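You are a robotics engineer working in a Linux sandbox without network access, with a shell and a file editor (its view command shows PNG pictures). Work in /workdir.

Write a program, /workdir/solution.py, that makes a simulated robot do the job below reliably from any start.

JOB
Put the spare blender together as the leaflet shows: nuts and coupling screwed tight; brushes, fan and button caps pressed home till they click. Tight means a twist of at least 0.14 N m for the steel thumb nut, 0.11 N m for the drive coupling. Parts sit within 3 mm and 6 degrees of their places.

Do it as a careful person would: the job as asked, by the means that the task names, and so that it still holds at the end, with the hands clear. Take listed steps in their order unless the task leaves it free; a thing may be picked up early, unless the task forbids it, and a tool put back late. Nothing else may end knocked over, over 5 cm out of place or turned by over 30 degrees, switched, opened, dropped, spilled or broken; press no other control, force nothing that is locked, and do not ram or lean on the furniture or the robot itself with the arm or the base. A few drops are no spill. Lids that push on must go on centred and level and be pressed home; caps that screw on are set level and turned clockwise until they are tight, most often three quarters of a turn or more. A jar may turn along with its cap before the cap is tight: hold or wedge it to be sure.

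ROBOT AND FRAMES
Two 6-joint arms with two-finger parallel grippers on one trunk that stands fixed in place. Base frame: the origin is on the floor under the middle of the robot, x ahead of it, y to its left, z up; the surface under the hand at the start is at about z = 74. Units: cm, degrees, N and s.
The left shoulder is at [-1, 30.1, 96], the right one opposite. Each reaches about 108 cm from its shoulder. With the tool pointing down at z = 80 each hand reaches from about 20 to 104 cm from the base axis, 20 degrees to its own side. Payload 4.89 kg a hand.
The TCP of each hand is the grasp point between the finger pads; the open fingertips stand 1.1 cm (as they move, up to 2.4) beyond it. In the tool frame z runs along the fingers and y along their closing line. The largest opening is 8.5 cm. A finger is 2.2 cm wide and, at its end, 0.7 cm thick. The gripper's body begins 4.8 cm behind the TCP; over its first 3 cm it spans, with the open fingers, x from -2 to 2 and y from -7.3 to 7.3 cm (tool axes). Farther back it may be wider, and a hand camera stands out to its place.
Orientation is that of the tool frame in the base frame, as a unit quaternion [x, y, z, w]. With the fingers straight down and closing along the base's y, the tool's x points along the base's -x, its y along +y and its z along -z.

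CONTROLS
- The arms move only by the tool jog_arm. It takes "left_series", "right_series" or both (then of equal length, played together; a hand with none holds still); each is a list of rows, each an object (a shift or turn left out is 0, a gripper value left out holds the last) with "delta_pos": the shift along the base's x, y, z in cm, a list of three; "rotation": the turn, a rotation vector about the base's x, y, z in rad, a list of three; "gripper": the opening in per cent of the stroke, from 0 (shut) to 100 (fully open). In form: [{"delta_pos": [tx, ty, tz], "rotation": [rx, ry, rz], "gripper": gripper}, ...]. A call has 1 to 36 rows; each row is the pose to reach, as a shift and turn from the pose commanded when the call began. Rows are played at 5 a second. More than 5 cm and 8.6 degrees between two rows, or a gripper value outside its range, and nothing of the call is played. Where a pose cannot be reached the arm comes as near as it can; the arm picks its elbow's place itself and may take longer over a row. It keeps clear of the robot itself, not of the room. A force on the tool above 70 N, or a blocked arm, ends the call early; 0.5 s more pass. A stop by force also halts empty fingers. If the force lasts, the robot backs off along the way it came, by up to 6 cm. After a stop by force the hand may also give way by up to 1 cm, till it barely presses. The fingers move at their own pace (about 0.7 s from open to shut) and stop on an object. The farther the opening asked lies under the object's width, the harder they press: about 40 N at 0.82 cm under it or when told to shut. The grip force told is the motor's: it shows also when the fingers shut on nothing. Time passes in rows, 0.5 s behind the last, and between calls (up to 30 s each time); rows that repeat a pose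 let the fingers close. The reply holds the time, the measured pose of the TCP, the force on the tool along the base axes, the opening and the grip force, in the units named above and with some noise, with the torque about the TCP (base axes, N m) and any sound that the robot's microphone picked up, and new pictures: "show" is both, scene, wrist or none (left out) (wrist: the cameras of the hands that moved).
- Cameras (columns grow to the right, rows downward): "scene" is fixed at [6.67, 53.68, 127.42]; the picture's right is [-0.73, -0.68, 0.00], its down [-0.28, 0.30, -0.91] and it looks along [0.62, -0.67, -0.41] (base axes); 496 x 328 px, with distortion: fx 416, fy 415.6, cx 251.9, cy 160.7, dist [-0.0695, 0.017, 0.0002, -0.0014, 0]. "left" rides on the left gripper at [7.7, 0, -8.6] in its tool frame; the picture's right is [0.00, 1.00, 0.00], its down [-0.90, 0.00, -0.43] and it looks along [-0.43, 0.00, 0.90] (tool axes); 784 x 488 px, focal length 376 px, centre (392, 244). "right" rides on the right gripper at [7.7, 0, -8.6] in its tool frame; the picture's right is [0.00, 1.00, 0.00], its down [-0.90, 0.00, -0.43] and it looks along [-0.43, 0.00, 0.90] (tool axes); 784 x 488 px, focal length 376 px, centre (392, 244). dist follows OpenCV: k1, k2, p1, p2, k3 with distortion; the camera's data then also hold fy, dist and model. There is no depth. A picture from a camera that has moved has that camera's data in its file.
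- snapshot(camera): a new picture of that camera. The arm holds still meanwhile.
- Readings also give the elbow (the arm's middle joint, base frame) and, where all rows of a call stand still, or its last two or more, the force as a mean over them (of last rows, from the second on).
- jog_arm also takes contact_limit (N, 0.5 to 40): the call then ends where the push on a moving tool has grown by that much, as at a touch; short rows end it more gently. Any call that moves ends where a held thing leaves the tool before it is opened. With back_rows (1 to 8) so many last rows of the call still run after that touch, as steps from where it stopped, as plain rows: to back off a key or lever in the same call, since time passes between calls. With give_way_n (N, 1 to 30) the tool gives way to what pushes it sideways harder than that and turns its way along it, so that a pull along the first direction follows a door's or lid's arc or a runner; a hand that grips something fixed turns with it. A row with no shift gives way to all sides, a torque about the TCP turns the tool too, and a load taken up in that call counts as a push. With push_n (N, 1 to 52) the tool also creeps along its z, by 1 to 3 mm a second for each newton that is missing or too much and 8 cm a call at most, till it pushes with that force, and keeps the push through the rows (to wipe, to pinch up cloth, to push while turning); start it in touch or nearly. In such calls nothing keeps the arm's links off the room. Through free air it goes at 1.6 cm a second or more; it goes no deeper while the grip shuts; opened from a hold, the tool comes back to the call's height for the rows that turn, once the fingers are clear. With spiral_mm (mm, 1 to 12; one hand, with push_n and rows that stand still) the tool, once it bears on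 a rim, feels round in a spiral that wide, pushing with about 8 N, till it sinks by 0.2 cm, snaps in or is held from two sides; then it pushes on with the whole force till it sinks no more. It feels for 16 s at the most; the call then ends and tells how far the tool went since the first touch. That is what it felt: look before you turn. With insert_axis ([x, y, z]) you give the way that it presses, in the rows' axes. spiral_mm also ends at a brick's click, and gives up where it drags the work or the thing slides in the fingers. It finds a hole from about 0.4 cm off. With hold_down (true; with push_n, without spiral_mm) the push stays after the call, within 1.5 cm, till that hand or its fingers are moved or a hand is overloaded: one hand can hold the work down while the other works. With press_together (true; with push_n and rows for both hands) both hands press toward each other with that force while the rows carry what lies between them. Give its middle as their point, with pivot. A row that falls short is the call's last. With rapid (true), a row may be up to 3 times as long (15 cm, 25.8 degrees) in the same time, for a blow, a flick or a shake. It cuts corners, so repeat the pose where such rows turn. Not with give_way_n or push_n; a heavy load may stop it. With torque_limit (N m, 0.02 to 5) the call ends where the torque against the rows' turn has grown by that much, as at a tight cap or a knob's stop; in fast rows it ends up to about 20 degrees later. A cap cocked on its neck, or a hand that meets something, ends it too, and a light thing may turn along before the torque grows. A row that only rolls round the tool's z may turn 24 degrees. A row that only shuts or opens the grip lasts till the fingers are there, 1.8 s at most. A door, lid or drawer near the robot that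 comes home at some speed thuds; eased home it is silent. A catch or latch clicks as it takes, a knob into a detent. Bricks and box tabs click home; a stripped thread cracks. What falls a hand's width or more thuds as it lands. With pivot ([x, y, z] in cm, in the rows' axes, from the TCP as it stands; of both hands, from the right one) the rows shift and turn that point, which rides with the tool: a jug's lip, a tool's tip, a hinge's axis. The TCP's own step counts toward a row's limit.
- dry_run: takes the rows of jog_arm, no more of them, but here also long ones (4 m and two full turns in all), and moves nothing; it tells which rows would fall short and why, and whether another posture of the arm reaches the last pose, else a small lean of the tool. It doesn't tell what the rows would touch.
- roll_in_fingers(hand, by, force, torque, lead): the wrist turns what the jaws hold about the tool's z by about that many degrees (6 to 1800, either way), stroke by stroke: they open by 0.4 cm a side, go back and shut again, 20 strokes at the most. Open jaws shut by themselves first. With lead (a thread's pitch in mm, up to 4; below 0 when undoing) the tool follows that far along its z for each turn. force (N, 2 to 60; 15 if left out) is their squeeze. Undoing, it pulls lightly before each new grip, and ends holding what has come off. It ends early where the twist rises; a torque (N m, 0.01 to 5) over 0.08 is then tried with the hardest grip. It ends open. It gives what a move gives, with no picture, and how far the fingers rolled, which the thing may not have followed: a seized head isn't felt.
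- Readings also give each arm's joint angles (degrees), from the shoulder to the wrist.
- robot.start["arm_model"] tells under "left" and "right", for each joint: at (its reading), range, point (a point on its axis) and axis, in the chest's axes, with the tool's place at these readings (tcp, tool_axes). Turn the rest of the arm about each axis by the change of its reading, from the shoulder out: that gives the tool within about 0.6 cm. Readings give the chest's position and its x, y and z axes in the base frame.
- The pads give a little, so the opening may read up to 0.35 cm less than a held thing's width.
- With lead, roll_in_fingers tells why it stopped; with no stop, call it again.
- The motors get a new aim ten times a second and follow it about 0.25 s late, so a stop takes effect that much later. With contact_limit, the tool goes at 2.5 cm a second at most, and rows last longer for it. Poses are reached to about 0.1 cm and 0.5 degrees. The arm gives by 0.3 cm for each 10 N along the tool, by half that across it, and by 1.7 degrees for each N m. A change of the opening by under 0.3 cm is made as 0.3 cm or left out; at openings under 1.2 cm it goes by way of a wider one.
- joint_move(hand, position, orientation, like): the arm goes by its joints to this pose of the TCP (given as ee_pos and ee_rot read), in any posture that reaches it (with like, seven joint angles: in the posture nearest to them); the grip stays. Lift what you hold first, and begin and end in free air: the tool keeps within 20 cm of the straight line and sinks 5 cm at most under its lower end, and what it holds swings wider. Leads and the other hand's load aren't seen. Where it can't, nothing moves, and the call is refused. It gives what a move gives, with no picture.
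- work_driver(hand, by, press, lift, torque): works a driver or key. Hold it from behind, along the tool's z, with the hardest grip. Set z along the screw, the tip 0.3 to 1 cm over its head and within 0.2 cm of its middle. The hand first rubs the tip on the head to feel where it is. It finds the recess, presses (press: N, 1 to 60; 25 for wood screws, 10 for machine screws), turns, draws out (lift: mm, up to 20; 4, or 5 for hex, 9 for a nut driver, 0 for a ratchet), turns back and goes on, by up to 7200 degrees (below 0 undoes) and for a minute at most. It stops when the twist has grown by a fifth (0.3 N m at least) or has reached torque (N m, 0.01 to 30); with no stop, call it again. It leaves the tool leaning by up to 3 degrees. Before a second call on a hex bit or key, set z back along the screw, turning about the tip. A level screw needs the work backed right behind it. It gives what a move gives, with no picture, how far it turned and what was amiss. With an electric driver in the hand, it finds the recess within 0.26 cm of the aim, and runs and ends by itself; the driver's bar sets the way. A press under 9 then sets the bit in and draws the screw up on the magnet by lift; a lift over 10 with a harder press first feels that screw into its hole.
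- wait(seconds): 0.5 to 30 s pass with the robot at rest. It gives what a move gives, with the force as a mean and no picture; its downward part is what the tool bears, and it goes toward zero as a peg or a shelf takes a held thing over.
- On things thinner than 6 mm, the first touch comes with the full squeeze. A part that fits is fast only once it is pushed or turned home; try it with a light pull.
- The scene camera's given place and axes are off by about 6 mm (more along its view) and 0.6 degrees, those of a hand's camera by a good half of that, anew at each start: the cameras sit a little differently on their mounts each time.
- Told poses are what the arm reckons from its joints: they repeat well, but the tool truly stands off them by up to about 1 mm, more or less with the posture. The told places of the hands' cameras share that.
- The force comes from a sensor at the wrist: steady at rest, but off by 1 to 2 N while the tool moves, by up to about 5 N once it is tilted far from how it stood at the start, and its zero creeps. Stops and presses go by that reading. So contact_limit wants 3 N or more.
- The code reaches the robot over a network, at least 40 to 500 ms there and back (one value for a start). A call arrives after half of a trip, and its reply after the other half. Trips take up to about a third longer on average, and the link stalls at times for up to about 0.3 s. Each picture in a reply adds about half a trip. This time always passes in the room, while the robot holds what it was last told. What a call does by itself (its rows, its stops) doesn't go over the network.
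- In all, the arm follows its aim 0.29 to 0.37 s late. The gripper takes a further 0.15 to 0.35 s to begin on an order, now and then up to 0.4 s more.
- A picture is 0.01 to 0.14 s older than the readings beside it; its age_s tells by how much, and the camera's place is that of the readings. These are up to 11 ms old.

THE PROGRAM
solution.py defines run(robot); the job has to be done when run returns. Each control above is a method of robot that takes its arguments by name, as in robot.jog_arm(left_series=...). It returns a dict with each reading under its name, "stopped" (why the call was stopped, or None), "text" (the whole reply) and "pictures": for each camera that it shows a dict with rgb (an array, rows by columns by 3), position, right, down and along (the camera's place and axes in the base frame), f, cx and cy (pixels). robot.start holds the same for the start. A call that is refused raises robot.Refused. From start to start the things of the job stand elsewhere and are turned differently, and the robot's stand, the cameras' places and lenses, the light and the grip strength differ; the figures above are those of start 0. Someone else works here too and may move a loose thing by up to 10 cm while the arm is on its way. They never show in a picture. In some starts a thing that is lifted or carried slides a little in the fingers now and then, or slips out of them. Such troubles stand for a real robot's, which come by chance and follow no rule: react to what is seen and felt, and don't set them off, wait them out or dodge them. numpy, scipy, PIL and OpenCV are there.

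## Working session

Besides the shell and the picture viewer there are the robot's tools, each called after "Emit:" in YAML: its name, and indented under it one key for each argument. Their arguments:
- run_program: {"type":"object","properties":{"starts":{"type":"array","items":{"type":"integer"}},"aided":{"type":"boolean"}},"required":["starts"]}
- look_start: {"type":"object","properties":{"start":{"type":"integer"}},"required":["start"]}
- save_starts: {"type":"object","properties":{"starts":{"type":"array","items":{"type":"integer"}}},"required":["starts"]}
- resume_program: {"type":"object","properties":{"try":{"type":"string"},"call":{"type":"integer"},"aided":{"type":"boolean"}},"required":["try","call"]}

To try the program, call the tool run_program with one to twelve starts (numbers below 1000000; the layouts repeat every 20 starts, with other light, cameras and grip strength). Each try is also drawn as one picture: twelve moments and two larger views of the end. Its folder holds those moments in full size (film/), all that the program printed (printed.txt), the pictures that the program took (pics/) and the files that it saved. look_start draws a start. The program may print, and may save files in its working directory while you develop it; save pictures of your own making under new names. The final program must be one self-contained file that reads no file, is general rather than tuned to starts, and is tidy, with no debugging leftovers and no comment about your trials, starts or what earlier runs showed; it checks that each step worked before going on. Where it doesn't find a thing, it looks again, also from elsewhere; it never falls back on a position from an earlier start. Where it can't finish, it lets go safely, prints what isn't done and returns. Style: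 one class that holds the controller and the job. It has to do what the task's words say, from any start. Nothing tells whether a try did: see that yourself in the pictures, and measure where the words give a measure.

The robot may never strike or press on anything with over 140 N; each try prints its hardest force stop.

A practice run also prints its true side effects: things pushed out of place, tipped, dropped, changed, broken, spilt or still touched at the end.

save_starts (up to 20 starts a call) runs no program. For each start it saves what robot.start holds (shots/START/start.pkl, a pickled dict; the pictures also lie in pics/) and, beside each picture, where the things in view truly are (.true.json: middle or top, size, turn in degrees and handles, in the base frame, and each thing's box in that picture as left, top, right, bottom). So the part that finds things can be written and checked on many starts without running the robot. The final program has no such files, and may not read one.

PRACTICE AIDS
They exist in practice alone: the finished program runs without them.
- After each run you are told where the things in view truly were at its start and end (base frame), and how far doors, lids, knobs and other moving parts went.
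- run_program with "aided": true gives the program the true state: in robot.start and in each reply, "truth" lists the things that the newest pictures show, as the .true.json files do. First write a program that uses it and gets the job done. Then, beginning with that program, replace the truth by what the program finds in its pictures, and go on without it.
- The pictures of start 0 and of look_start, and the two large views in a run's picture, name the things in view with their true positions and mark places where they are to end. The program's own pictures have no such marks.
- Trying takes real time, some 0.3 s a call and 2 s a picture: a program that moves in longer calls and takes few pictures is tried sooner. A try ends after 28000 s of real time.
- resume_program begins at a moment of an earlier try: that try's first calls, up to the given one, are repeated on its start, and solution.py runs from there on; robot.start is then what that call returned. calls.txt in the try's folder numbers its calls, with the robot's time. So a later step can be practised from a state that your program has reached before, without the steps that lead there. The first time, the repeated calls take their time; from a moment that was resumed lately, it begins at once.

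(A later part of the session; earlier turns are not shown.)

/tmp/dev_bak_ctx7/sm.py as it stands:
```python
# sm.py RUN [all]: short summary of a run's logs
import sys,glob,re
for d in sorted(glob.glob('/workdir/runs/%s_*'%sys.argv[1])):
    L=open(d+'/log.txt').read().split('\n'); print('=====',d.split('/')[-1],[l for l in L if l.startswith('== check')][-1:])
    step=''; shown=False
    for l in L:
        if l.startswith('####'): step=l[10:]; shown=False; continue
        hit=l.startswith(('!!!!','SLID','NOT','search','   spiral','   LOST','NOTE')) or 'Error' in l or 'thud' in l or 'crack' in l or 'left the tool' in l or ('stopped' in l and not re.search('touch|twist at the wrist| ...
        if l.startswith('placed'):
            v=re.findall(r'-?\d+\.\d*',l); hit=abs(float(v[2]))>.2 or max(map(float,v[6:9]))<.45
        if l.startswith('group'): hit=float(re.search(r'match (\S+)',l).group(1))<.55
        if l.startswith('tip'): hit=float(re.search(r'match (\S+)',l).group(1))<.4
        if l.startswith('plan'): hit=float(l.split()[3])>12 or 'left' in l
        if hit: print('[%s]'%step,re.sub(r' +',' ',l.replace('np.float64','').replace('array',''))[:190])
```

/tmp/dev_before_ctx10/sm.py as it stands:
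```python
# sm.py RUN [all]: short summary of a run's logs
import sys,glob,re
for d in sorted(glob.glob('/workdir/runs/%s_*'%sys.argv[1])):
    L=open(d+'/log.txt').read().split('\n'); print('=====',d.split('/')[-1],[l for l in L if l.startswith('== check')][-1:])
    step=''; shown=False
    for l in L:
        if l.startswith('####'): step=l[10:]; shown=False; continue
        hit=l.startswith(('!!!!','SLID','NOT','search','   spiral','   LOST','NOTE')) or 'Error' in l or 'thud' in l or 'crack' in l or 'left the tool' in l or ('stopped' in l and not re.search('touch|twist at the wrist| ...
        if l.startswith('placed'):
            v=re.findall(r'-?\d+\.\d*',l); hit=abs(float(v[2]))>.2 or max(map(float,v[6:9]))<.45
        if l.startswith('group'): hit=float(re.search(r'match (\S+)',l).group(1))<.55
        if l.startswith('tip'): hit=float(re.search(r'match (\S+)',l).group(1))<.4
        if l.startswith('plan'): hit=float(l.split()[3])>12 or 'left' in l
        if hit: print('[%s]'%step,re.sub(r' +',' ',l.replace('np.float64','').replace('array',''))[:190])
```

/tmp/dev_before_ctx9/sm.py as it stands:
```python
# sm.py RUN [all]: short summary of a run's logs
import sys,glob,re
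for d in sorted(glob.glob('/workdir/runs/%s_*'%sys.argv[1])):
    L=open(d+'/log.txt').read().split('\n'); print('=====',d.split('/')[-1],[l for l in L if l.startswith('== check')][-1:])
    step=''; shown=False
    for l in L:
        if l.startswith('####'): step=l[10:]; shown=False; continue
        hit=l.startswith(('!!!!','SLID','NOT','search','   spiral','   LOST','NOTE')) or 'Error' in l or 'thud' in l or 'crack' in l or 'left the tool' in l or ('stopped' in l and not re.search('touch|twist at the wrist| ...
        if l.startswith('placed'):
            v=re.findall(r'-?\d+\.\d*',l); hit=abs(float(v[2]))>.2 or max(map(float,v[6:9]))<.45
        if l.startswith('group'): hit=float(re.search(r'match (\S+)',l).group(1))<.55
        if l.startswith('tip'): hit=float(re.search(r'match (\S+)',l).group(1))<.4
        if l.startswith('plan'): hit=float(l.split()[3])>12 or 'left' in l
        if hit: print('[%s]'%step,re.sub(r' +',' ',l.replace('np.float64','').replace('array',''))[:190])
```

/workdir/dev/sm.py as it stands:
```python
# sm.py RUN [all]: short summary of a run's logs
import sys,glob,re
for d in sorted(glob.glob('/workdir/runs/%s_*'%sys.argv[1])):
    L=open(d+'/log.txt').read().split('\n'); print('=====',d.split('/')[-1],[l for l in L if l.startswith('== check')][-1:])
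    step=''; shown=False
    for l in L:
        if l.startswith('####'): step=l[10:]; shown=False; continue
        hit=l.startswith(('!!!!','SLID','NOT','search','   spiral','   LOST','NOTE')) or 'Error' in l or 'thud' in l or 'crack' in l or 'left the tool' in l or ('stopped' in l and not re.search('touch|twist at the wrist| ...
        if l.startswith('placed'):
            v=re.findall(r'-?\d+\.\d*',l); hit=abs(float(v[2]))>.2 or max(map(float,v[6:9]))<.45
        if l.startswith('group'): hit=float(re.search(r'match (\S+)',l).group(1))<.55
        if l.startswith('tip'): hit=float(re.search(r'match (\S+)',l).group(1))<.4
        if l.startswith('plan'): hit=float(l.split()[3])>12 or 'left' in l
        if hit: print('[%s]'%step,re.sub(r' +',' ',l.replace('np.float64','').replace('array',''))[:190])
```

Emit:
run_program:
  starts: [61,62,63,64,49,50,51,52]
  aided: true

```text
start 61: the program ran to its end; ended at 2004 s after 895 calls; force stops 0; side effects: none; picture: runs/033_start61/film.png
truly, at the start (base frame, cm): rubber mount middle [48.2, -1.4, 74.7], turned 164.0 degrees; rubber mount middle [78.5, -14.4, 74.7], turned 56.0 degrees; rubber mount middle [54.5, 2.9, 74.7], turned -176.0 degrees; rubber mount middle [68.1, 16.7, 74.7], turned 54.0 degrees; blender motor middle [47.1, -22.5, 79.2], turned -53.0 degrees; circuit board middle [77.9, -6.9, 77.0], turned -63.0 degrees; capacitor middle [62.3, -7.2, 75.6], turned -107.0 degrees; blender housing middle [86.8, 10.3, 78.6], turned -70.0 degrees; blender deck middle [75.6, -38.1, 75.1], turned -89.0 degrees; shaft seal middle [50.4, -10.5, 74.4], turned 63.0 degrees; carbon brush middle [47.6, 2.8, 74.7], turned -83.0 degrees; carbon brush middle [61.9, -33.1, 74.7],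 turned 34.0 degrees; cooling fan middle [81.0, -23.8, 74.7], turned -110.0 degrees; steel thumb nut middle [55.0, -51.9, 75.0], turned 111.0 degrees; steel thumb nut middle [67.8, -27.5, 75.0], turned 176.0 degrees; drive coupling middle [50.0, -52.8, 75.0], turned 159.0 degrees
truly, at the end (base frame, cm): rubber mount middle [68.9, -19.7, 76.3], turned -24.0 degrees; circuit board middle [57.8, -15.4, 78.5], turned -90.0 degrees; blender housing middle [64.0, -17.0, 80.2], turned -90.0 degrees; blender deck middle [64.0, -17.0, 85.9], turned -90.0 degrees; shaft seal middle [66.2, -17.0, 85.8], turned -22.0 degrees; steel thumb nut middle [61.4, -11.5, 86.4], turned 119.0 degrees; steel thumb nut middle [61.3, -22.5, 86.4], turned 88.0 degrees; drive coupling middle [66.1, -17.0, 87.3], turned 161.0 degrees; green button cap middle [58.3, -12.2, 86.1], turned 86.0 degrees; blue button cap middle [58.2, -15.4, 86.1], turned -177.0 degrees; yellow button cap middle [58.2, -18.6, 86.1], turned -106.0 degrees; red button cap middle [58.2, -21.8, 86.1], turned 96.0 degrees; blender chassis middle [63.9, -17.0, 80.5], turned -90.0 degrees; brass thumb nut middle [69.7, 32.2, 76.8], turned -90.0 degrees
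The blender is put together.

start 62: the program ran to its end; ended at 1907 s after 870 calls; force stops 0; side effects: none; picture: runs/033_start62/film.png
truly, at the start (base frame, cm): rubber mount middle [51.6, 9.9, 74.7], turned -118.0 degrees; rubber mount middle [50.0, -3.9, 74.7], turned 8.0 degrees; rubber mount middle [55.6, 12.0, 74.7], turned 82.0 degrees; rubber mount middle [77.1, -3.1, 74.7], turned -4.0 degrees; blender motor middle [53.8, -32.2, 79.1], turned 91.0 degrees; circuit board middle [73.4, -9.8, 77.0], turned -78.0 degrees; capacitor middle [67.2, -6.2, 75.6], turned 162.0 degrees; blender housing middle [71.2, 8.6, 78.6], turned 178.0 degrees; blender deck middle [73.3, -44.3, 75.1], turned 75.0 degrees; shaft seal middle [41.8, -1.5, 74.4], turned 65.0 degrees; carbon brush middle [50.8, 1.6, 74.7], turned 69.0 degrees; carbon brush middle [51.1, 15.6, 74.7], turned -107.0 degrees; cooling fan middle [76.0, -23.8, 74.7], turned -8.0 degrees; steel thumb nut middle [61.6, -31.9, 75.0], turned -147.0 degrees; steel thumb nut middle [44.7, -42.5, 75.0], turned -94.0 degrees; drive coupling middle [43.7, -21.5, 75.0], turned -64.0 degrees
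truly, at the end (base frame, cm): blender housing middle [59.0, -17.0, 80.2], turned 90.0 degrees; blender deck middle [59.1, -17.0, 85.9], turned -90.0 degrees; shaft seal middle [61.2, -17.0, 85.8], turned 121.0 degrees; steel thumb nut middle [56.4, -22.5, 86.4], turned 162.0 degrees; steel thumb nut middle [56.4, -11.5, 86.4], turned -67.0 degrees; drive coupling middle [61.2, -17.0, 87.3], turned -170.0 degrees; green button cap middle [53.3, -12.2, 86.1], turned 29.0 degrees; blue button cap middle [53.3, -15.4, 86.1], turned 21.0 degrees; yellow button cap middle [53.3, -18.6, 86.1], turned 106.0 degrees; red button cap middle [53.2, -21.8, 86.1], turned 152.0 degrees; oak stave middle [52.1, 31.8, 78.2], turned -90.0 degrees; oak stave middle [56.9, 36.3, 78.2], turned -90.0 degrees; oak stave middle [56.9, 31.8, 78.2], turned -90.0 degrees; stave block middle [54.5, 38.5, 74.9], turned -90.0 degrees; blender chassis middle [59.0, -17.0, 80.5], turned -90.0 degrees; brass thumb nut middle [64.7, 32.2, 76.8], turned -90.0 degrees
The blender is put together.

start 63: the program ran to its end; ended at 2052 s after 904 calls; force stops 0; side effects: none; picture: runs/033_start63/film.png
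truly, at the start (base frame, cm): rubber mount middle [48.6, -17.6, 74.7], turned 161.0 degrees; rubber mount middle [72.6, -6.0, 74.7], turned -129.0 degrees; rubber mount middle [43.0, 7.6, 74.7], turned 161.0 degrees; rubber mount middle [69.7, -28.4, 74.7], turned 112.0 degrees; blender motor middle [80.6, -28.6, 79.2], turned -104.0 degrees; circuit board middle [77.2, -7.0, 77.0], turned -97.0 degrees; capacitor middle [49.5, 13.5, 75.6], turned 134.0 degrees; blender housing middle [75.5, 14.8, 78.6], turned -87.0 degrees; blender deck middle [78.8, -47.3, 75.1], turned -96.0 degrees; shaft seal middle [62.4, 10.9, 74.4], turned 72.0 degrees; carbon brush middle [75.6, 0.9, 74.7], turned 53.0 degrees; carbon brush middle [61.1, 6.0, 74.7], turned 96.0 degrees; cooling fan middle [79.8, -16.9, 74.7], turned -132.0 degrees; steel thumb nut middle [59.8, -34.9, 75.0], turned 37.0 degrees; steel thumb nut middle [57.9, -41.8, 75.0], turned 157.0 degrees; drive coupling middle [50.3, -36.1, 75.0], turned -105.0 degrees
truly, at the end (base frame, cm): circuit board middle [57.7, -15.8, 78.5], turned -89.0 degrees; blender housing middle [63.9, -17.2, 80.2], turned -89.0 degrees; blender deck middle [63.9, -17.2, 85.9], turned -89.0 degrees; cooling fan middle [66.1, -17.2, 83.3], turned 1.0 degrees; steel thumb nut middle [61.4, -22.8, 86.4], turned -15.0 degrees; steel thumb nut middle [61.2, -11.8, 86.4], turned 103.0 degrees; drive coupling middle [66.1, -17.2, 87.3], turned -90.0 degrees; green button cap middle [58.0, -12.5, 86.1], turned 13.0 degrees; blue button cap middle [58.0, -15.7, 86.1], turned -81.0 degrees; yellow button cap middle [58.1, -18.9, 86.1], turned 112.0 degrees; red button cap middle [58.2, -22.1, 86.1], turned 7.0 degrees; oak stave middle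 [57.1, 45.3, 78.2], turned -90.0 degrees; oak stave middle [57.1, 40.8, 78.2], turned -90.0 degrees; oak stave middle [57.1, 36.3, 78.2], turned -90.0 degrees; oak stave middle [61.9, 45.3, 78.2], turned -90.0 degrees; oak stave middle [57.1, 31.8, 78.2], turned -90.0 degrees
The blender is put together.

start 64: the program ran to its end; ended at 1880 s after 854 calls; force stops 0; side effects: none; picture: runs/033_start64/film.png
truly, at the start (base frame, cm): rubber mount middle [60.6, 1.8, 74.7], turned 82.0 degrees; rubber mount middle [57.4, 13.8, 74.7], turned -38.0 degrees; rubber mount middle [59.5, 10.0, 74.7], turned -124.0 degrees; rubber mount middle [37.6, -7.3, 74.7], turned 100.0 degrees; blender motor middle [75.0, -35.8, 79.1], turned -164.0 degrees; circuit board middle [74.8, -17.3, 77.0], turned -96.0 degrees; capacitor middle [63.9, -4.5, 75.6], turned 137.0 degrees; blender housing middle [72.5, 7.0, 78.6], turned -90.0 degrees; blender deck middle [76.9, -51.7, 75.1], turned -89.0 degrees; shaft seal middle [55.3, 7.1, 74.4], turned 8.0 degrees; carbon brush middle [46.9, -21.0, 74.7], turned -135.0 degrees; carbon brush middle [61.0, -34.2, 74.7], turned 171.0 degrees; cooling fan middle [44.8, -12.2, 74.7], turned -61.0 degrees; steel thumb nut middle [52.6, -38.6, 75.0], turned 93.0 degrees; steel thumb nut middle [41.1, -29.0, 75.0], turned -82.0 degrees; drive coupling middle [66.3, -37.4, 75.0], turned 177.0 degrees
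truly, at the end (base frame, cm): blender housing middle [59.0, -22.1, 80.2], turned -91.0 degrees; blender deck middle [59.0, -22.1, 85.9], turned -91.0 degrees; shaft seal middle [61.2, -22.1, 85.8], turned -89.0 degrees; steel thumb nut middle [56.4, -16.5, 86.4], turned 100.0 degrees; steel thumb nut middle [56.3, -27.5, 86.4], turned -85.0 degrees; drive coupling middle [61.2, -22.1, 87.3], turned 54.0 degrees; green button cap middle [53.3, -17.2, 86.1], turned -174.0 degrees; blue button cap middle [53.3, -20.4, 86.1], turned -120.0 degrees; yellow button cap middle [53.2, -23.6, 86.1], turned 66.0 degrees; red button cap middle [53.2, -26.8, 86.1], turned -167.0 degrees; oak stave middle [52.1, 35.8, 78.2], turned -90.0 degrees; oak stave middle [56.9, 40.3, 78.2], turned -90.0 degrees; oak stave middle [52.1, 31.3, 78.2], turned -90.0 degrees; oak stave middle [56.9, 35.8, 78.2], turned -90.0 degrees; oak stave middle [56.9, 31.3, 78.2], turned -90.0 degrees; oak stave middle [52.1, 26.8, 78.2], turned -90.0 degrees
The blender is put together.

start 49: the program ran to its end; ended at 1915 s after 902 calls; force stops 0; side effects: none; picture: runs/033_start49/film.png
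truly, at the start (base frame, cm): rubber mount middle [58.2, -25.3, 74.7], turned 138.0 degrees; rubber mount middle [78.2, -15.0, 74.7], turned 4.0 degrees; rubber mount middle [52.7, 0.7, 74.7], turned 60.0 degrees; rubber mount middle [59.1, 2.5, 74.7], turned -126.0 degrees; blender motor middle [89.1, -41.6, 79.1], turned -86.0 degrees; circuit board middle [90.8, -11.5, 77.0], turned -95.0 degrees; capacitor middle [57.3, -29.5, 75.6], turned 169.0 degrees; blender housing middle [81.6, 4.7, 78.6], turned -108.0 degrees; blender deck middle [88.5, -57.6, 75.1], turned -90.0 degrees; shaft seal middle [86.0, -22.6, 74.4], turned 100.0 degrees; carbon brush middle [85.5, -15.5, 74.7], turned 151.0 degrees; carbon brush middle [82.8, -9.9, 74.7], turned 26.0 degrees; cooling fan middle [53.6, -18.9, 74.7], turned -73.0 degrees; steel thumb nut middle [81.5, -40.6, 75.0], turned -57.0 degrees; steel thumb nut middle [63.8, -38.4, 75.0], turned -174.0 degrees; drive coupling middle [68.7, -38.4, 75.0], turned 64.0 degrees
truly, at the end (base frame, cm): rubber mount middle [78.9, -24.3, 76.3], turned 25.0 degrees; circuit board middle [67.8, -25.4, 78.5], turned -90.0 degrees; blender housing middle [74.0, -27.0, 80.2], turned -90.0 degrees; blender deck middle [74.0, -26.9, 85.9], turned -90.0 degrees; shaft seal middle [76.2, -27.0, 85.8], turned 101.0 degrees; carbon brush middle [76.2, -30.4, 80.8], turned -165.0 degrees; carbon brush middle [76.1, -23.7, 80.8], turned 26.0 degrees; steel thumb nut middle [71.3, -32.5, 86.4], turned 154.0 degrees; steel thumb nut middle [71.4, -21.5, 86.4], turned 109.0 degrees; drive coupling middle [76.2, -27.0, 87.3], turned -32.0 degrees; green button cap middle [68.2, -22.1, 86.1], turned 156.0 degrees; blue button cap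 middle [68.2, -25.3, 86.1], turned -63.0 degrees; yellow button cap middle [68.2, -28.5, 86.1], turned -2.0 degrees; red button cap middle [68.2, -31.7, 86.1], turned -19.0 degrees; oak stave middle [67.1, 35.3, 78.2], turned -90.0 degrees; oak stave middle [67.1, 30.8, 78.2], turned -90.0 degrees
The blender is put together.

start 50: the program ran to its end; ended at 2088 s after 888 calls; force stops 0; side effects: none; picture: runs/033_start50/film.png
truly, at the start (base frame, cm): rubber mount middle [53.5, -5.1, 74.7], turned 26.0 degrees; rubber mount middle [70.9, 0.0, 74.7], turned 125.0 degrees; rubber mount middle [53.2, 16.9, 74.7], turned -155.0 degrees; rubber mount middle [51.1, 10.4, 74.7], turned -179.0 degrees; blender motor middle [78.8, -32.1, 79.1], turned 145.0 degrees; circuit board middle [78.5, -16.7, 77.0], turned -83.0 degrees; capacitor middle [42.6, 0.2, 75.6], turned 91.0 degrees; blender housing middle [72.3, 16.2, 78.6], turned -91.0 degrees; blender deck middle [83.3, -47.8, 75.1], turned -94.0 degrees; shaft seal middle [60.1, 9.8, 74.4], turned 149.0 degrees; carbon brush middle [80.5, -7.4, 74.7], turned -141.0 degrees; carbon brush middle [51.1, -16.6, 74.7], turned -71.0 degrees; cooling fan middle [68.1, -32.6, 74.7], turned -159.0 degrees; steel thumb nut middle [41.0, -44.2, 75.0], turned -84.0 degrees; steel thumb nut middle [66.2, -42.3, 75.0], turned 83.0 degrees; drive coupling middle [54.7, -35.2, 75.0], turned 176.0 degrees
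truly, at the end (base frame, cm): circuit board middle [57.8, -15.5, 78.5], turned -90.0 degrees; blender housing middle [64.0, -17.0, 80.2], turned -90.0 degrees; blender deck middle [64.1, -17.0, 85.9], turned -90.0 degrees; shaft seal middle [66.2, -17.1, 85.8], turned 76.0 degrees; carbon brush middle [66.2, -20.4, 80.7], turned -148.0 degrees; steel thumb nut middle [61.4, -22.6, 86.4], turned -67.0 degrees; steel thumb nut middle [61.3, -11.6, 86.4], turned 100.0 degrees; drive coupling middle [66.2, -17.1, 87.3], turned 166.0 degrees; green button cap middle [58.3, -12.2, 86.1], turned -96.0 degrees; blue button cap middle [58.3, -15.4, 86.1], turned 55.0 degrees; yellow button cap middle [58.3, -18.6, 86.1], turned -169.0 degrees; red button cap middle [58.3, -21.8, 86.1], turned -6.0 degrees; oak stave middle [57.1, 40.8, 78.2], turned -90.0 degrees; oak stave middle [57.1, 36.3, 78.2], turned -90.0 degrees; oak stave middle [61.9, 45.3, 78.2], turned -90.0 degrees; oak stave middle [57.1, 31.8, 78.2], turned -90.0 degrees
The blender is put together.

start 51: the program ran to its end; ended at 2077 s after 867 calls; force stops 0; side effects: none; picture: runs/033_start51/film.png
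truly, at the start (base frame, cm): rubber mount middle [41.9, -1.5, 74.7], turned 113.0 degrees; rubber mount middle [68.6, -0.8, 74.7], turned 92.0 degrees; rubber mount middle [43.7, 6.1, 74.7], turned -1.0 degrees; rubber mount middle [52.4, 18.1, 74.7], turned 149.0 degrees; blender motor middle [70.1, -36.7, 79.1], turned -100.0 degrees; circuit board middle [73.9, -14.4, 77.0], turned -83.0 degrees; capacitor middle [67.5, -6.2, 75.6], turned -73.0 degrees; blender housing middle [78.2, 10.8, 78.6], turned -2.0 degrees; blender deck middle [72.5, -51.0, 75.1], turned -90.0 degrees; shaft seal middle [57.9, 7.6, 74.4], turned -126.0 degrees; carbon brush middle [37.1, -7.9, 74.7], turned -51.0 degrees; carbon brush middle [53.0, -11.0, 74.7], turned -117.0 degrees; cooling fan middle [72.5, -27.2, 74.7], turned -78.0 degrees; steel thumb nut middle [47.0, -10.6, 75.0], turned 35.0 degrees; steel thumb nut middle [44.7, -17.7, 75.0], turned -152.0 degrees; drive coupling middle [46.4, -28.2, 75.0], turned -27.0 degrees
truly, at the end (base frame, cm): blender housing middle [58.7, -22.0, 80.2], turned -90.0 degrees; blender deck middle [58.8, -22.0, 85.9], turned -90.0 degrees; shaft seal middle [61.0, -22.1, 85.8], turned -172.0 degrees; steel thumb nut middle [56.1, -27.5, 86.4], turned -77.0 degrees; steel thumb nut middle [56.1, -16.5, 86.4], turned -162.0 degrees; drive coupling middle [60.9, -22.1, 87.3], turned 58.0 degrees; green button cap middle [53.0, -17.2, 86.1], turned -122.0 degrees; blue button cap middle [53.0, -20.4, 86.1], turned 66.0 degrees; yellow button cap middle [53.0, -23.6, 86.1], turned 112.0 degrees; red button cap middle [53.0, -26.8, 86.1], turned -166.0 degrees; oak stave middle [52.1, 40.3, 78.2], turned -90.0 degrees; oak stave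 middle [52.1, 35.8, 78.2], turned -90.0 degrees; oak stave middle [56.9, 40.3, 78.2], turned -90.0 degrees; oak stave middle [52.1, 31.3, 78.2], turned -90.0 degrees; oak stave middle [56.9, 35.8, 78.2], turned -90.0 degrees; oak stave middle [56.9, 31.3, 78.2], turned -90.0 degrees
The blender is put together.

start 52: the program ran to its end; ended at 500 s after 299 calls; force stops 0; side effects: none; picture: runs/033_start52/film.png
truly, at the start (base frame, cm): rubber mount middle [55.9, 20.2, 74.7], turned 73.0 degrees; rubber mount middle [48.1, -15.0, 74.7], turned 38.0 degrees; rubber mount middle [74.9, -7.7, 74.7], turned 105.0 degrees; rubber mount middle [76.6, -2.3, 74.7], turned -155.0 degrees; blender motor middle [78.3, -31.2, 79.2], turned 118.0 degrees; circuit board middle [79.0, -9.4, 77.0], turned -88.0 degrees; capacitor middle [53.5, -2.7, 75.6], turned 131.0 degrees; blender housing middle [76.4, 10.0, 78.6], turned -102.0 degrees; blender deck middle [77.5, -46.0, 75.1], turned -90.0 degrees; shaft seal middle [50.0, 21.8, 74.4], turned 138.0 degrees; carbon brush middle [58.0, 12.5, 74.7], turned -16.0 degrees; carbon brush middle [63.1, 16.1, 74.7], turned -7.0 degrees; cooling fan middle [80.0, -18.8, 74.7], turned -88.0 degrees; steel thumb nut middle [40.3, -31.1, 75.0], turned 102.0 degrees; steel thumb nut middle [62.6, -51.6, 75.0], turned -27.0 degrees; drive coupling middle [56.5, -29.3, 75.0], turned -25.0 degrees
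truly, at the end (base frame, cm): rubber mount middle [63.5, -14.3, 76.3], turned -72.0 degrees; rubber mount middle [63.5, -19.7, 76.3], turned 68.0 degrees; rubber mount middle [68.9, -19.7, 76.3], turned 115.0 degrees; blender motor middle [66.2, -16.9, 82.1], turned -90.0 degrees; circuit board middle [79.0, -9.4, 77.0], turned -88.0 degrees; capacitor middle [53.5, -2.7, 75.6], turned 131.0 degrees; blender housing middle [76.4, 10.0, 78.6], turned -102.0 degrees; blender deck middle [77.5, -46.0, 75.1], turned -90.0 degrees; shaft seal middle [50.0, 21.8, 74.4], turned 138.0 degrees; carbon brush middle [57.6, 21.0, 74.7], turned 85.0 degrees; carbon brush middle [66.2, -13.6, 80.8], turned 62.0 degrees; cooling fan middle [80.0, -18.8, 74.7], turned -88.0 degrees; steel thumb nut middle [40.3, -31.1, 75.0], turned 102.0 degrees; steel thumb nut middle [62.6, -51.6, 75.0], turned -27.0 degrees; drive coupling middle [56.5, -29.3, 75.0], turned -25.0 degrees; green button cap middle [47.9, -33.5, 74.6], turned 18.0 degrees
Not finished: the brush could not be put in. Still to be put in: brush, fan, capacitor, board, housing, deck, nut, nut, seal, coupling, green, blue, yellow, red.
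```

```bash
cd /workdir; python3 dev/sm.py 033
```

```text
===== 033_start49 ['== checkpoint 884 t 1885.5 cpu 86']
[2 mount]  spiral #135 p [ 78.88 -29.68 78.35] F [0.6 0.3 1.5] T [0.02, 0.09, 0.03] w 1.51 g 22.6
[5 brush] plan brush right 20.87 relay [ 73.64 -12.87 75.21] tool z [ 0.63 0.32 -0.71] x [ 0.57 -0.42 0.71] #191 t 297
[6 brush] plan brush right 46.96 relay [ 93.68 -23.51 74.68] tool z [ 0. 0. -1.] x [-1. 0. -0.] #242 t 385
[6 brush] plan brush right 26.12 relay [ 73.61 -12.83 75.26] tool z [ 0. 0.71 -0.71] x [-0.69 0.14 -0.71] #261 t 418
[7 fan]  spiral #356 p [ 76.17 -26.97 84.91] F [0.2 0.5 2.1] T [-0.05, 0.06, 0.02] w 5.36 g 38.6
[8 capacitor] placed capacitor [ 0.03 0.01 -0.3 ] [ 0.32 1.72 -0. ] match [0.81 0.82 0.74] 93 paint 0.67
[15 coupling] placed coupling [ 0.1 -0.07 0.05] [ 0.79 0.84 -0. ] match [0.42 0.42 0.42] 163 paint 0.70
[18 yellow] SLID [ 0. -0.01 -0.15] [-0.01 0.01 -0. ] False #786 t 1722
[18 yellow]  spiral #790 p [ 68.18 -28.38 88.34] F [-1. 0.1 1.4] T [-0.08, -0.15, 0.03] w 2.07 g 44.2
[18 yellow] NOT HOME
[18 yellow]  spiral #802 p [ 68.16 -28.37 88.33] F [-0.4 -0.5 1.2] T [0.04, -0.06, 0.02] w 2.07 g 44.4
[18 yellow] NOT HOME
[18 yellow] !!!! the yellow does not go in #806 t 1753
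[19 red] plan red right 18.00 relay [ 50.02 -31. 74. ] tool z [ 0.05 -0.5 -0.87] x [-0.79 0.35 -0.5 ] #843 t 1819
===== 033_start50 ['== checkpoint 873 t 2060.0 cpu 88']
[1 mount]  spiral #103 p [ 63.39 -14.2 78.41] F [0.3 0.4 1.7] T [-0.06, 0.06, 0.0] w 1.59 g 20.1
[5 brush] plan brush right 19.38 relay [63.61 -2.9 75.21] tool z [ 0.24 -0.67 -0.71] x [-0.69 0.15 -0.71] #209 t 365
[6 brush] plan brush right 45.48 relay [80.05 -6.55 74.68] tool z [ 0. -0. -1.] x [-0.71 -0.71 0. ] #254 t 457
[6 brush] plan brush right 21.51 relay [63.62 -2.93 75.28] tool z [ 0.35 -0.35 -0.87] x [ 0.48 -0.1 0.87] #274 t 495
[7 fan]  spiral #378 p [ 66.16 -17.03 85.02] F [-0.3 0.4 1.9] T [-0.06, -0.01, 0.01] w 5.25 g 35.1
[8 capacitor] SLID [ 0. 0.01 -0.15] [-0.03 0.05 -0. ] False #417 t 746
[8 capacitor] placed capacitor [ 0.01 0. -0.32] [0.59 1.64 0. ] match [0.81 0.81 0.74] 91 paint 0.72
[15 coupling] placed coupling [ 0.02 -0.07 0.12] [-0.17 0.97 -0. ] match [0.44 0.44 0.44] 168 paint 0.70
[17 blue] plan blue right 12.07 relay [ 63. -31.5 74. ] tool z [ 0.05 -0.5 -0.87] x [-0.79 -0.35 -0.5 ] #762 t 1833
[19 red] plan red right 19.12 relay [ 53. -30.5 74. ] tool z [ 0.05 -0.5 -0.87] x [-0.85 0.18 -0.5 ] #849 t 1995
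[19 red] plan red right 13.47 direct [ 58.24 -21.87 85.51] tool z [ 0. 0. -1.] x [-0.68 0.74 0. ] #862 t 2036
[19 red]  spiral #878 p [ 58.27 -21.82 88.17] F [-0.3 0.8 1.9] T [-0.05, -0.03, 0.01] w 2.07 g 37.3
===== 033_start51 ['== checkpoint 854 t 2053.3 cpu 79']
[5 brush] plan brush right 19.17 relay [58.74 -7.89 75.23] tool z [ 0.45 -0.55 -0.71] x [ 0.07 -0.7 0.71] #187 t 336
[5 brush] SLID [ 0.17 0. -0.12] [-0. 0. 0.] False #204 t 377
[6 brush] plan brush right 21.87 relay [58.66 -3.06 75.17] tool z [-0.33 -0.63 -0.71] x [-0.48 0.52 -0.71] #251 t 459
[6 brush] SLID [-0.15 -0.02 0.11] [ 0.05 0.01 -0.02] False #265 t 493
[7 fan]  spiral #329 p [ 61.26 -22.03 84.92] F [-0.6 0.5 0.7] T [-0.01, -0.03, 0.01] w 5.37 g 36.6
[8 capacitor] placed capacitor [-0.03 0.03 -0.21] [0.37 1.48 0. ] match [0.81 0.81 0.78] 91 paint 0.63
[11 deck] SLID [ 0.03 -0.04 0.04] [-0.54 1.44 -0.61] False #477 t 893
[11 deck]  spiral #488 p [ 57.12 -21.95 89.42] F [ 0.7 0.6 -1.6] T [-0.1, -0.12, -0.02] w 0.53 g 41.8
[11 deck] NOT HOME
[11 deck] SLID [ 0.04 0.07 -0.07] [1.88 0.05 0.13] False #494 t 924
[11 deck]  spiral #501 p [ 57.15 -21.8 88.33] F [-0.9 0. 1.2] T [-0.02, -0.04, 0.01] w 0.53 g 42.1
[18 yellow]  spiral #807 p [ 53.02 -23.59 88.28] F [-8.8 4.9 9.6] T [0.16, 0.17, 0.0] w 2.09 g 41.8
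[19 red] plan red right 20.63 relay [ 43. -22. 74.] tool z [ 0.05 -0.5 -0.87] x [-0.85 0.18 -0.5 ] #822 t 1988
[19 red] plan red right 13.74 direct [ 53.23 -26.88 85.54] tool z [ 0. -0. -1.] x [-0.68 0.74 -0. ] #842 t 2029
===== 033_start52 ['== checkpoint 288 t 462.1 cpu 54']
[0 mount] SLID [ 0. -0.01 -0.18] [-0. 0.01 -0. ] False #59 t 91
[1 mount]  spiral #91 p [ 63.53 -14.21 78.34] F [0.2 0. 1.3] T [-0.03, 0.03, 0.03] w 1.48 g 16.6
[5 brush] plan brush right 19.39 relay [63.75 -2.72 75.22] tool z [ 0.67 -0.21 -0.71] x [-0.69 0.15 -0.71] #193 t 291
[5 brush]  LOST #205 p [55.99 13.27 76.53] F [ 1.1 -1.2 -0.9] T [0.06, 0.11, 0.13] w 0.27 g 0.0
[5 brush] !!!! the brush is not in the fingers #205 t 313
[5 brush] plan brush right 19.39 relay [63.75 -2.72 75.22] tool z [ 0.68 -0.2 -0.71] x [-0.69 0.15 -0.71] #207 t 316
[5 brush] !!!! the brush is not where it was #211 t 327
[5 brush] search brush False None [(0.72, ([57.65, 21.15, 74.59]), 0), (0.73, ([57.65, 21.15, 74.65]), 0), (0.73, ([57.57, 21.14, 74.73]), 0)]
[5 brush] search brush False block [(0.14, ([63.1 , 2.68, 76.64]), 0), (0.14, ([62.25, 3.68, 77.25]), -1), (0.12, ([63.12, -2.02, 77.28]), -1)]
[5 brush] plan brush right 19.64 relay [63.75 -2.72 75.22] tool z [ 0.7 -0.07 -0.71] x [-0.69 0.15 -0.71] #219 t 343
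[6 brush] plan brush right 24.21 relay [63.7 -2.78 75.25] tool z [ 0.7 -0.07 -0.71] x [-0.69 0.15 -0.71] #288 t 462
[6 brush] !!!! the right hand fell short #289 t 470
[6 brush] plan brush right 24.21 relay [63.7 -2.78 75.25] tool z [ 0.7 -0.07 -0.71] x [-0.69 0.15 -0.71] #289 t 470
[6 brush] !!!! the right hand fell short #290 t 473
[6 brush] plan brush right 24.21 relay [63.7 -2.78 75.25] tool z [ 0.7 -0.07 -0.71] x [-0.69 0.15 -0.71] #290 t 473
[6 brush] !!!! the right hand fell short #291 t 475
[6 brush] plan brush right 24.21 relay [63.7 -2.78 75.25] tool z [ 0.7 -0.07 -0.71] x [-0.69 0.15 -0.71] #291 t 475
[6 brush] !!!! the right hand fell short #292 t 478
[6 brush] plan brush right 24.21 relay [63.7 -2.78 75.25] tool z [ 0.7 -0.07 -0.71] x [-0.69 0.15 -0.71] #292 t 478
[6 brush] !!!! the right hand fell short #293 t 481
[6 brush] plan brush right 24.21 relay [63.7 -2.78 75.25] tool z [ 0.7 -0.07 -0.71] x [-0.69 0.15 -0.71] #293 t 481
[6 brush] !!!! the right hand fell short #294 t 483
[6 brush] plan brush right 24.21 relay [63.7 -2.78 75.25] tool z [ 0.7 -0.07 -0.71] x [-0.69 0.15 -0.71] #294 t 483
[6 brush] !!!! the right hand fell short #295 t 486
[6 brush] plan brush right 24.21 relay [63.7 -2.78 75.25] tool z [ 0.7 -0.07 -0.71] x [-0.69 0.15 -0.71] #295 t 486
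[6 brush] !!!! the right hand fell short #296 t 489
[6 brush] plan brush right 24.21 relay [63.7 -2.78 75.25] tool z [ 0.7 -0.07 -0.71] x [-0.69 0.15 -0.71] #296 t 489
[6 brush] !!!! the right hand fell short #297 t 491
[6 brush] plan brush right 24.21 relay [63.7 -2.78 75.25] tool z [ 0.7 -0.07 -0.71] x [-0.69 0.15 -0.71] #297 t 491
[6 brush] !!!! the right hand fell short #298 t 494
===== 033_start61 ['== checkpoint 874 t 1963.9 cpu 83']
[1 mount]  spiral #111 p [ 63.56 -14.29 78.38] F [0.2 0. 1.5] T [-0.05, 0.02, -0.01] w 1.47 g 12.0
[5 brush] plan brush right 19.35 relay [63.64 1.99 75.22] tool z [ 0.09 -0.7 -0.71] x [-0.69 -0.15 -0.71] #189 t 312
[6 brush] plan brush right 45.93 relay [ 58.51 -31.5 74.68] tool z [ 0.15 -0.21 -0.97] x [ 0. -1. -0.05] #245 t 409
[6 brush] plan brush right 19.77 relay [63.67 2. 75.27] tool z [-0.71 0. -0.71] x [-0.69 -0.15 -0.71] #263 t 444
[7 fan]  spiral #356 p [ 66.16 -16.91 85. ] F [ 0.5 -0.3 1.9] T [-0.06, 0.07, 0.03] w 5.32 g 32.8
[7 fan]  #368 jog_arm stopped in row 3: the held thing left the tool
[7 fan] placed fan [ 0.02 -0.03 -0.01] [-0.19 0.82 0. ] match [0.41 0.41 0.42] 156 paint 0.72
[11 deck] group [-0.02 0. 0. ] [-0.21 0.08 -0.16] match 0.46 6
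[15 coupling] placed coupling [-0.03 -0.08 0.4 ] [-0.37 0.47 -0. ] match [0.33 0.34 0.34] 158 paint 0.75
[18 yellow]  spiral #830 p [ 58.21 -18.6 88.35] F [0.1 0.7 2. ] T [-0.11, 0.09, -0.01] w 2.06 g 34.0
[19 red] plan red right 22.06 relay [ 80. -18.5 74. ] tool z [-0.07 -0.7 -0.71] x [-0.07 -0.7 0.71] #839 t 1896
[19 red] plan red right 13.30 direct [ 58.12 -21.61 85.47] tool z [-0. 0. -1.] x [-0.66 0.75 -0. ] #863 t 1940
[19 red]  spiral #879 p [ 58.25 -21.62 88.24] F [-0.5 -0.1 2.2] T [-0.01, 0.08, -0.01] w 2.06 g 33.4
===== 033_start62 ['== checkpoint 852 t 1876.4 cpu 76']
[0 mount]  spiral #70 p [ 58.4 -19.71 78.42] F [0.6 0.1 1.8] T [-0.04, 0.01, -0.02] w 1.48 g 19.6
[5 brush] plan brush right 19.39 relay [58.81 -2.81 75.26] tool z [ 0.27 0.66 -0.71] x [-0.69 0.15 -0.71] #199 t 324
[5 brush] SLID [-0.13 -0. 0.07] [0. 0.02 0. ] False #213 t 358
[6 brush] plan brush right 26.70 relay [58.78 -2.84 75.32] tool z [-0.15 -0.48 -0.87] x [ 0.48 -0.11 0.87] #264 t 438
[6 brush]  spiral #304 p [ 61.13 -13.31 84.23] F [0.7 0.2 1.9] T [-0.12, 0.06, 0.02] w 1.35 g 49.1
[7 fan]  spiral #352 p [ 61.26 -17.02 85. ] F [-0.6 0.4 2.3] T [-0.11, -0.05, 0.02] w 5.28 g 49.7
[8 capacitor] placed capacitor [-0. 0.02 -0.26] [0.36 1.81 0. ] match [0.79 0.81 0.75] 93 paint 0.71
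[10 housing] SLID [0.07 0.08 0.22] [-0.31 -0.19 -0.05] False #445 t 751
[14 seal]  #637 jog_arm stopped in row 2: the held thing left the tool
[15 coupling] tip [-0.21 0.1 -0.03] match 0.35 52
[15 coupling] placed coupling [-0.06 0.05 0.12] [ 0.61 0.69 -0. ] match [0.39 0.39 0.38] 163 paint 0.77
[19 red] plan red right 13.16 direct [ 53.28 -21.7 85.55] tool z [ 0. -0. -1.] x [-0.66 0.75 -0. ] #835 t 1848
===== 033_start63 ['== checkpoint 880 t 2012.2 cpu 87']
[1 mount]  spiral #98 p [ 63.49 -14.65 78.38] F [ 0.1 -4.8 6.9] T [-0.13, -0.03, 0.0] w 1.48 g 15.4
[2 mount]  spiral #126 p [ 68.94 -19.95 80.34] F [-0.2 1.6 -0.5] T [-0.14, -0.16, -0.01] w 1.48 g 17.8
[2 mount] placed mount [-0.05 0.02 0.22] [ 0.46 -0.63 -0. ] match [0.75 0.75 0.74] 111 paint 0.45
[3 mount]  spiral #161 p [ 68.66 -14.53 78.57] F [0. 0.7 0.3] T [-0.05, -0.07, -0.02] w 1.48 g 16.9
[5 brush] plan brush right 27.36 relay [63.81 -2.8 75.25] tool z [-0.06 0.5 -0.87] x [ 0.49 -0.11 0.87] #193 t 339
[5 brush]  LOST #212 p [61.29 4.77 76.88] F [-0.8 -0.7 0.5] T [0.08, -0.07, -0.08] w 0.29 g 0.2
[5 brush] !!!! the brush is not in the fingers #212 t 371
[5 brush] plan brush right 26.73 relay [63.81 -2.8 75.25] tool z [-0.06 0.5 -0.87] x [ 0.49 -0.11 0.87] #214 t 375
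[5 brush] !!!! the brush is not where it was #216 t 381
[5 brush] search brush False None [(0.65, ([56.56, 12.45, 74.78]), 0), (0.67, ([56.56, 12.46, 74.76]), 0), (0.57, ([75.79, 0.96, 74.71]), 0)]
[5 brush] search brush False block [(0.13, ([64.25, -3.66, 76.61]), 0), (0.12, ([64.56, 1.42, 76.54]), 0), (0.15, ([64.22, 1.13, 76.51]), 0)]
[5 brush] plan brush right 21.52 relay [63.82 2. 75.25] tool z [-0.11 0.7 -0.71] x [-0.69 -0.15 -0.71] #224 t 397
[6 brush] plan brush right 46.08 relay [73.49 1.25 74.68] tool z [-0.21 0.16 -0.97] x [-0. -1. -0.05] #293 t 527
[6 brush] plan brush right 24.04 relay [63.75 1.93 75.4 ] tool z [ 0.71 -0. -0.71] x [-0.69 -0.15 -0.71] #308 t 558
[7 fan]  spiral #392 p [ 66.2 -17.16 85.06] F [-1.2 0.7 2. ] T [-0.06, -0.09, 0.0] w 5.33 g 35.7
[8 capacitor] SLID [ 0. 0. -0.25] [-0.01 0. 0. ] False #429 t 775
[8 capacitor] placed capacitor [ 0. -0.02 -0.3 ] [0.23 1.86 0. ] match [0.8 0.81 0.73] 93 paint 0.70
[11 deck] group [-0.04 -0. -0. ] [-0.12 -0.08 0.75] match 0.53 4
[14 seal]  #685 jog_arm stopped in row 3: the held thing left the tool
[15 coupling] tip [-0.08 -0.11 -0.08] match 0.37 52
[18 yellow] plan yellow right 13.55 relay [ 64. -31.75 74. ] tool z [ 0.07 -0.7 -0.71] x [-0.69 -0.15 -0.71] #809 t 1880
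[19 red] plan red right 13.42 direct [ 58.22 -22.07 85.61] tool z [ 0. -0. -1.] x [-0.69 0.72 -0. ] #869 t 1989
===== 033_start64 ['== checkpoint 835 t 1849.8 cpu 119']
[0 mount]  #62 jog_arm stopped in row 13: the held thing left the tool
[0 mount] !!!! the right hand was stopped on its way #62 t 98
[0 mount] search mount False None []
[0 mount] search mount False plate [(0.73, ([ 55.35, -19.18, 76.34]), 0), (0.73, ([ 55.36, -19.18, 76.33]), 0)]
[0 mount] SLID [-0. -0. 0.15] [-0. 0.01 0. ] False #86 t 151
[1 mount] plan mount right 12.06 direct [ 58.48 -19.39 76.32] tool z [ 0. 0. -1.] x [-0.67 0.74 0. ] #101 t 171
[3 mount] !!!! no hand can get at the mount #166 t 282
[3 mount] search mount False None []
[3 mount] search mount False block []
[3 mount] search mount False plate [(0.75, ([ 55.35, -19.17, 76.31]), 0), (0.75, ([ 55.35, -19.17, 76.31]), 0), (0.76, ([ 63.88, -24.78, 76.23]), 1)]
[5 brush] plan brush right 20.67 relay [58.66 -3.17 75.22] tool z [-0.7 0.11 -0.71] x [-0.47 0.52 -0.71] #223 t 380
[6 brush] plan brush right 46.67 relay [ 41.95 -22.55 74.68] tool z [ 0. -0. -1.] x [-0.71 0.71 0. ] #286 t 485
[6 brush] plan brush right 19.44 relay [58.66 -7.86 75.28] tool z [-0.5 -0.5 -0.71] x [-0.69 0.15 -0.71] #306 t 516
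[6 brush]  spiral #324 p [56.78 -7.55 78.46] F [0.6 2.9 2.6] T [-0.27, 0.3, -0.3] w 1.41 g 37.7
[8 capacitor] placed capacitor [-0.01 0.03 -0.24] [ 0.49 1.49 -0. ] match [0.8 0.81 0.72] 88 paint 0.72
[14 seal] SLID [ 0. -0. -0.23] [0. 0. 0.] False #624 t 1387
[14 seal]  spiral #629 p [ 61.24 -22.11 88.88] F [0.1 1. 0.9] T [-0.12, 0.09, 0.03] w 2.56 g 25.3
[15 coupling] tip [-0.18 0.16 -0.27] match 0.28 52
[15 coupling] placed coupling [0.02 0.02 0.1 ] [ 0.86 0.83 -0. ] match [0.43 0.43 0.43] 157 paint 0.74
[19 red] plan red right 13.82 direct [ 53.15 -26.9 85.49] tool z [ 0. -0. -1.] x [-0.66 0.75 0. ] #821 t 1826
```

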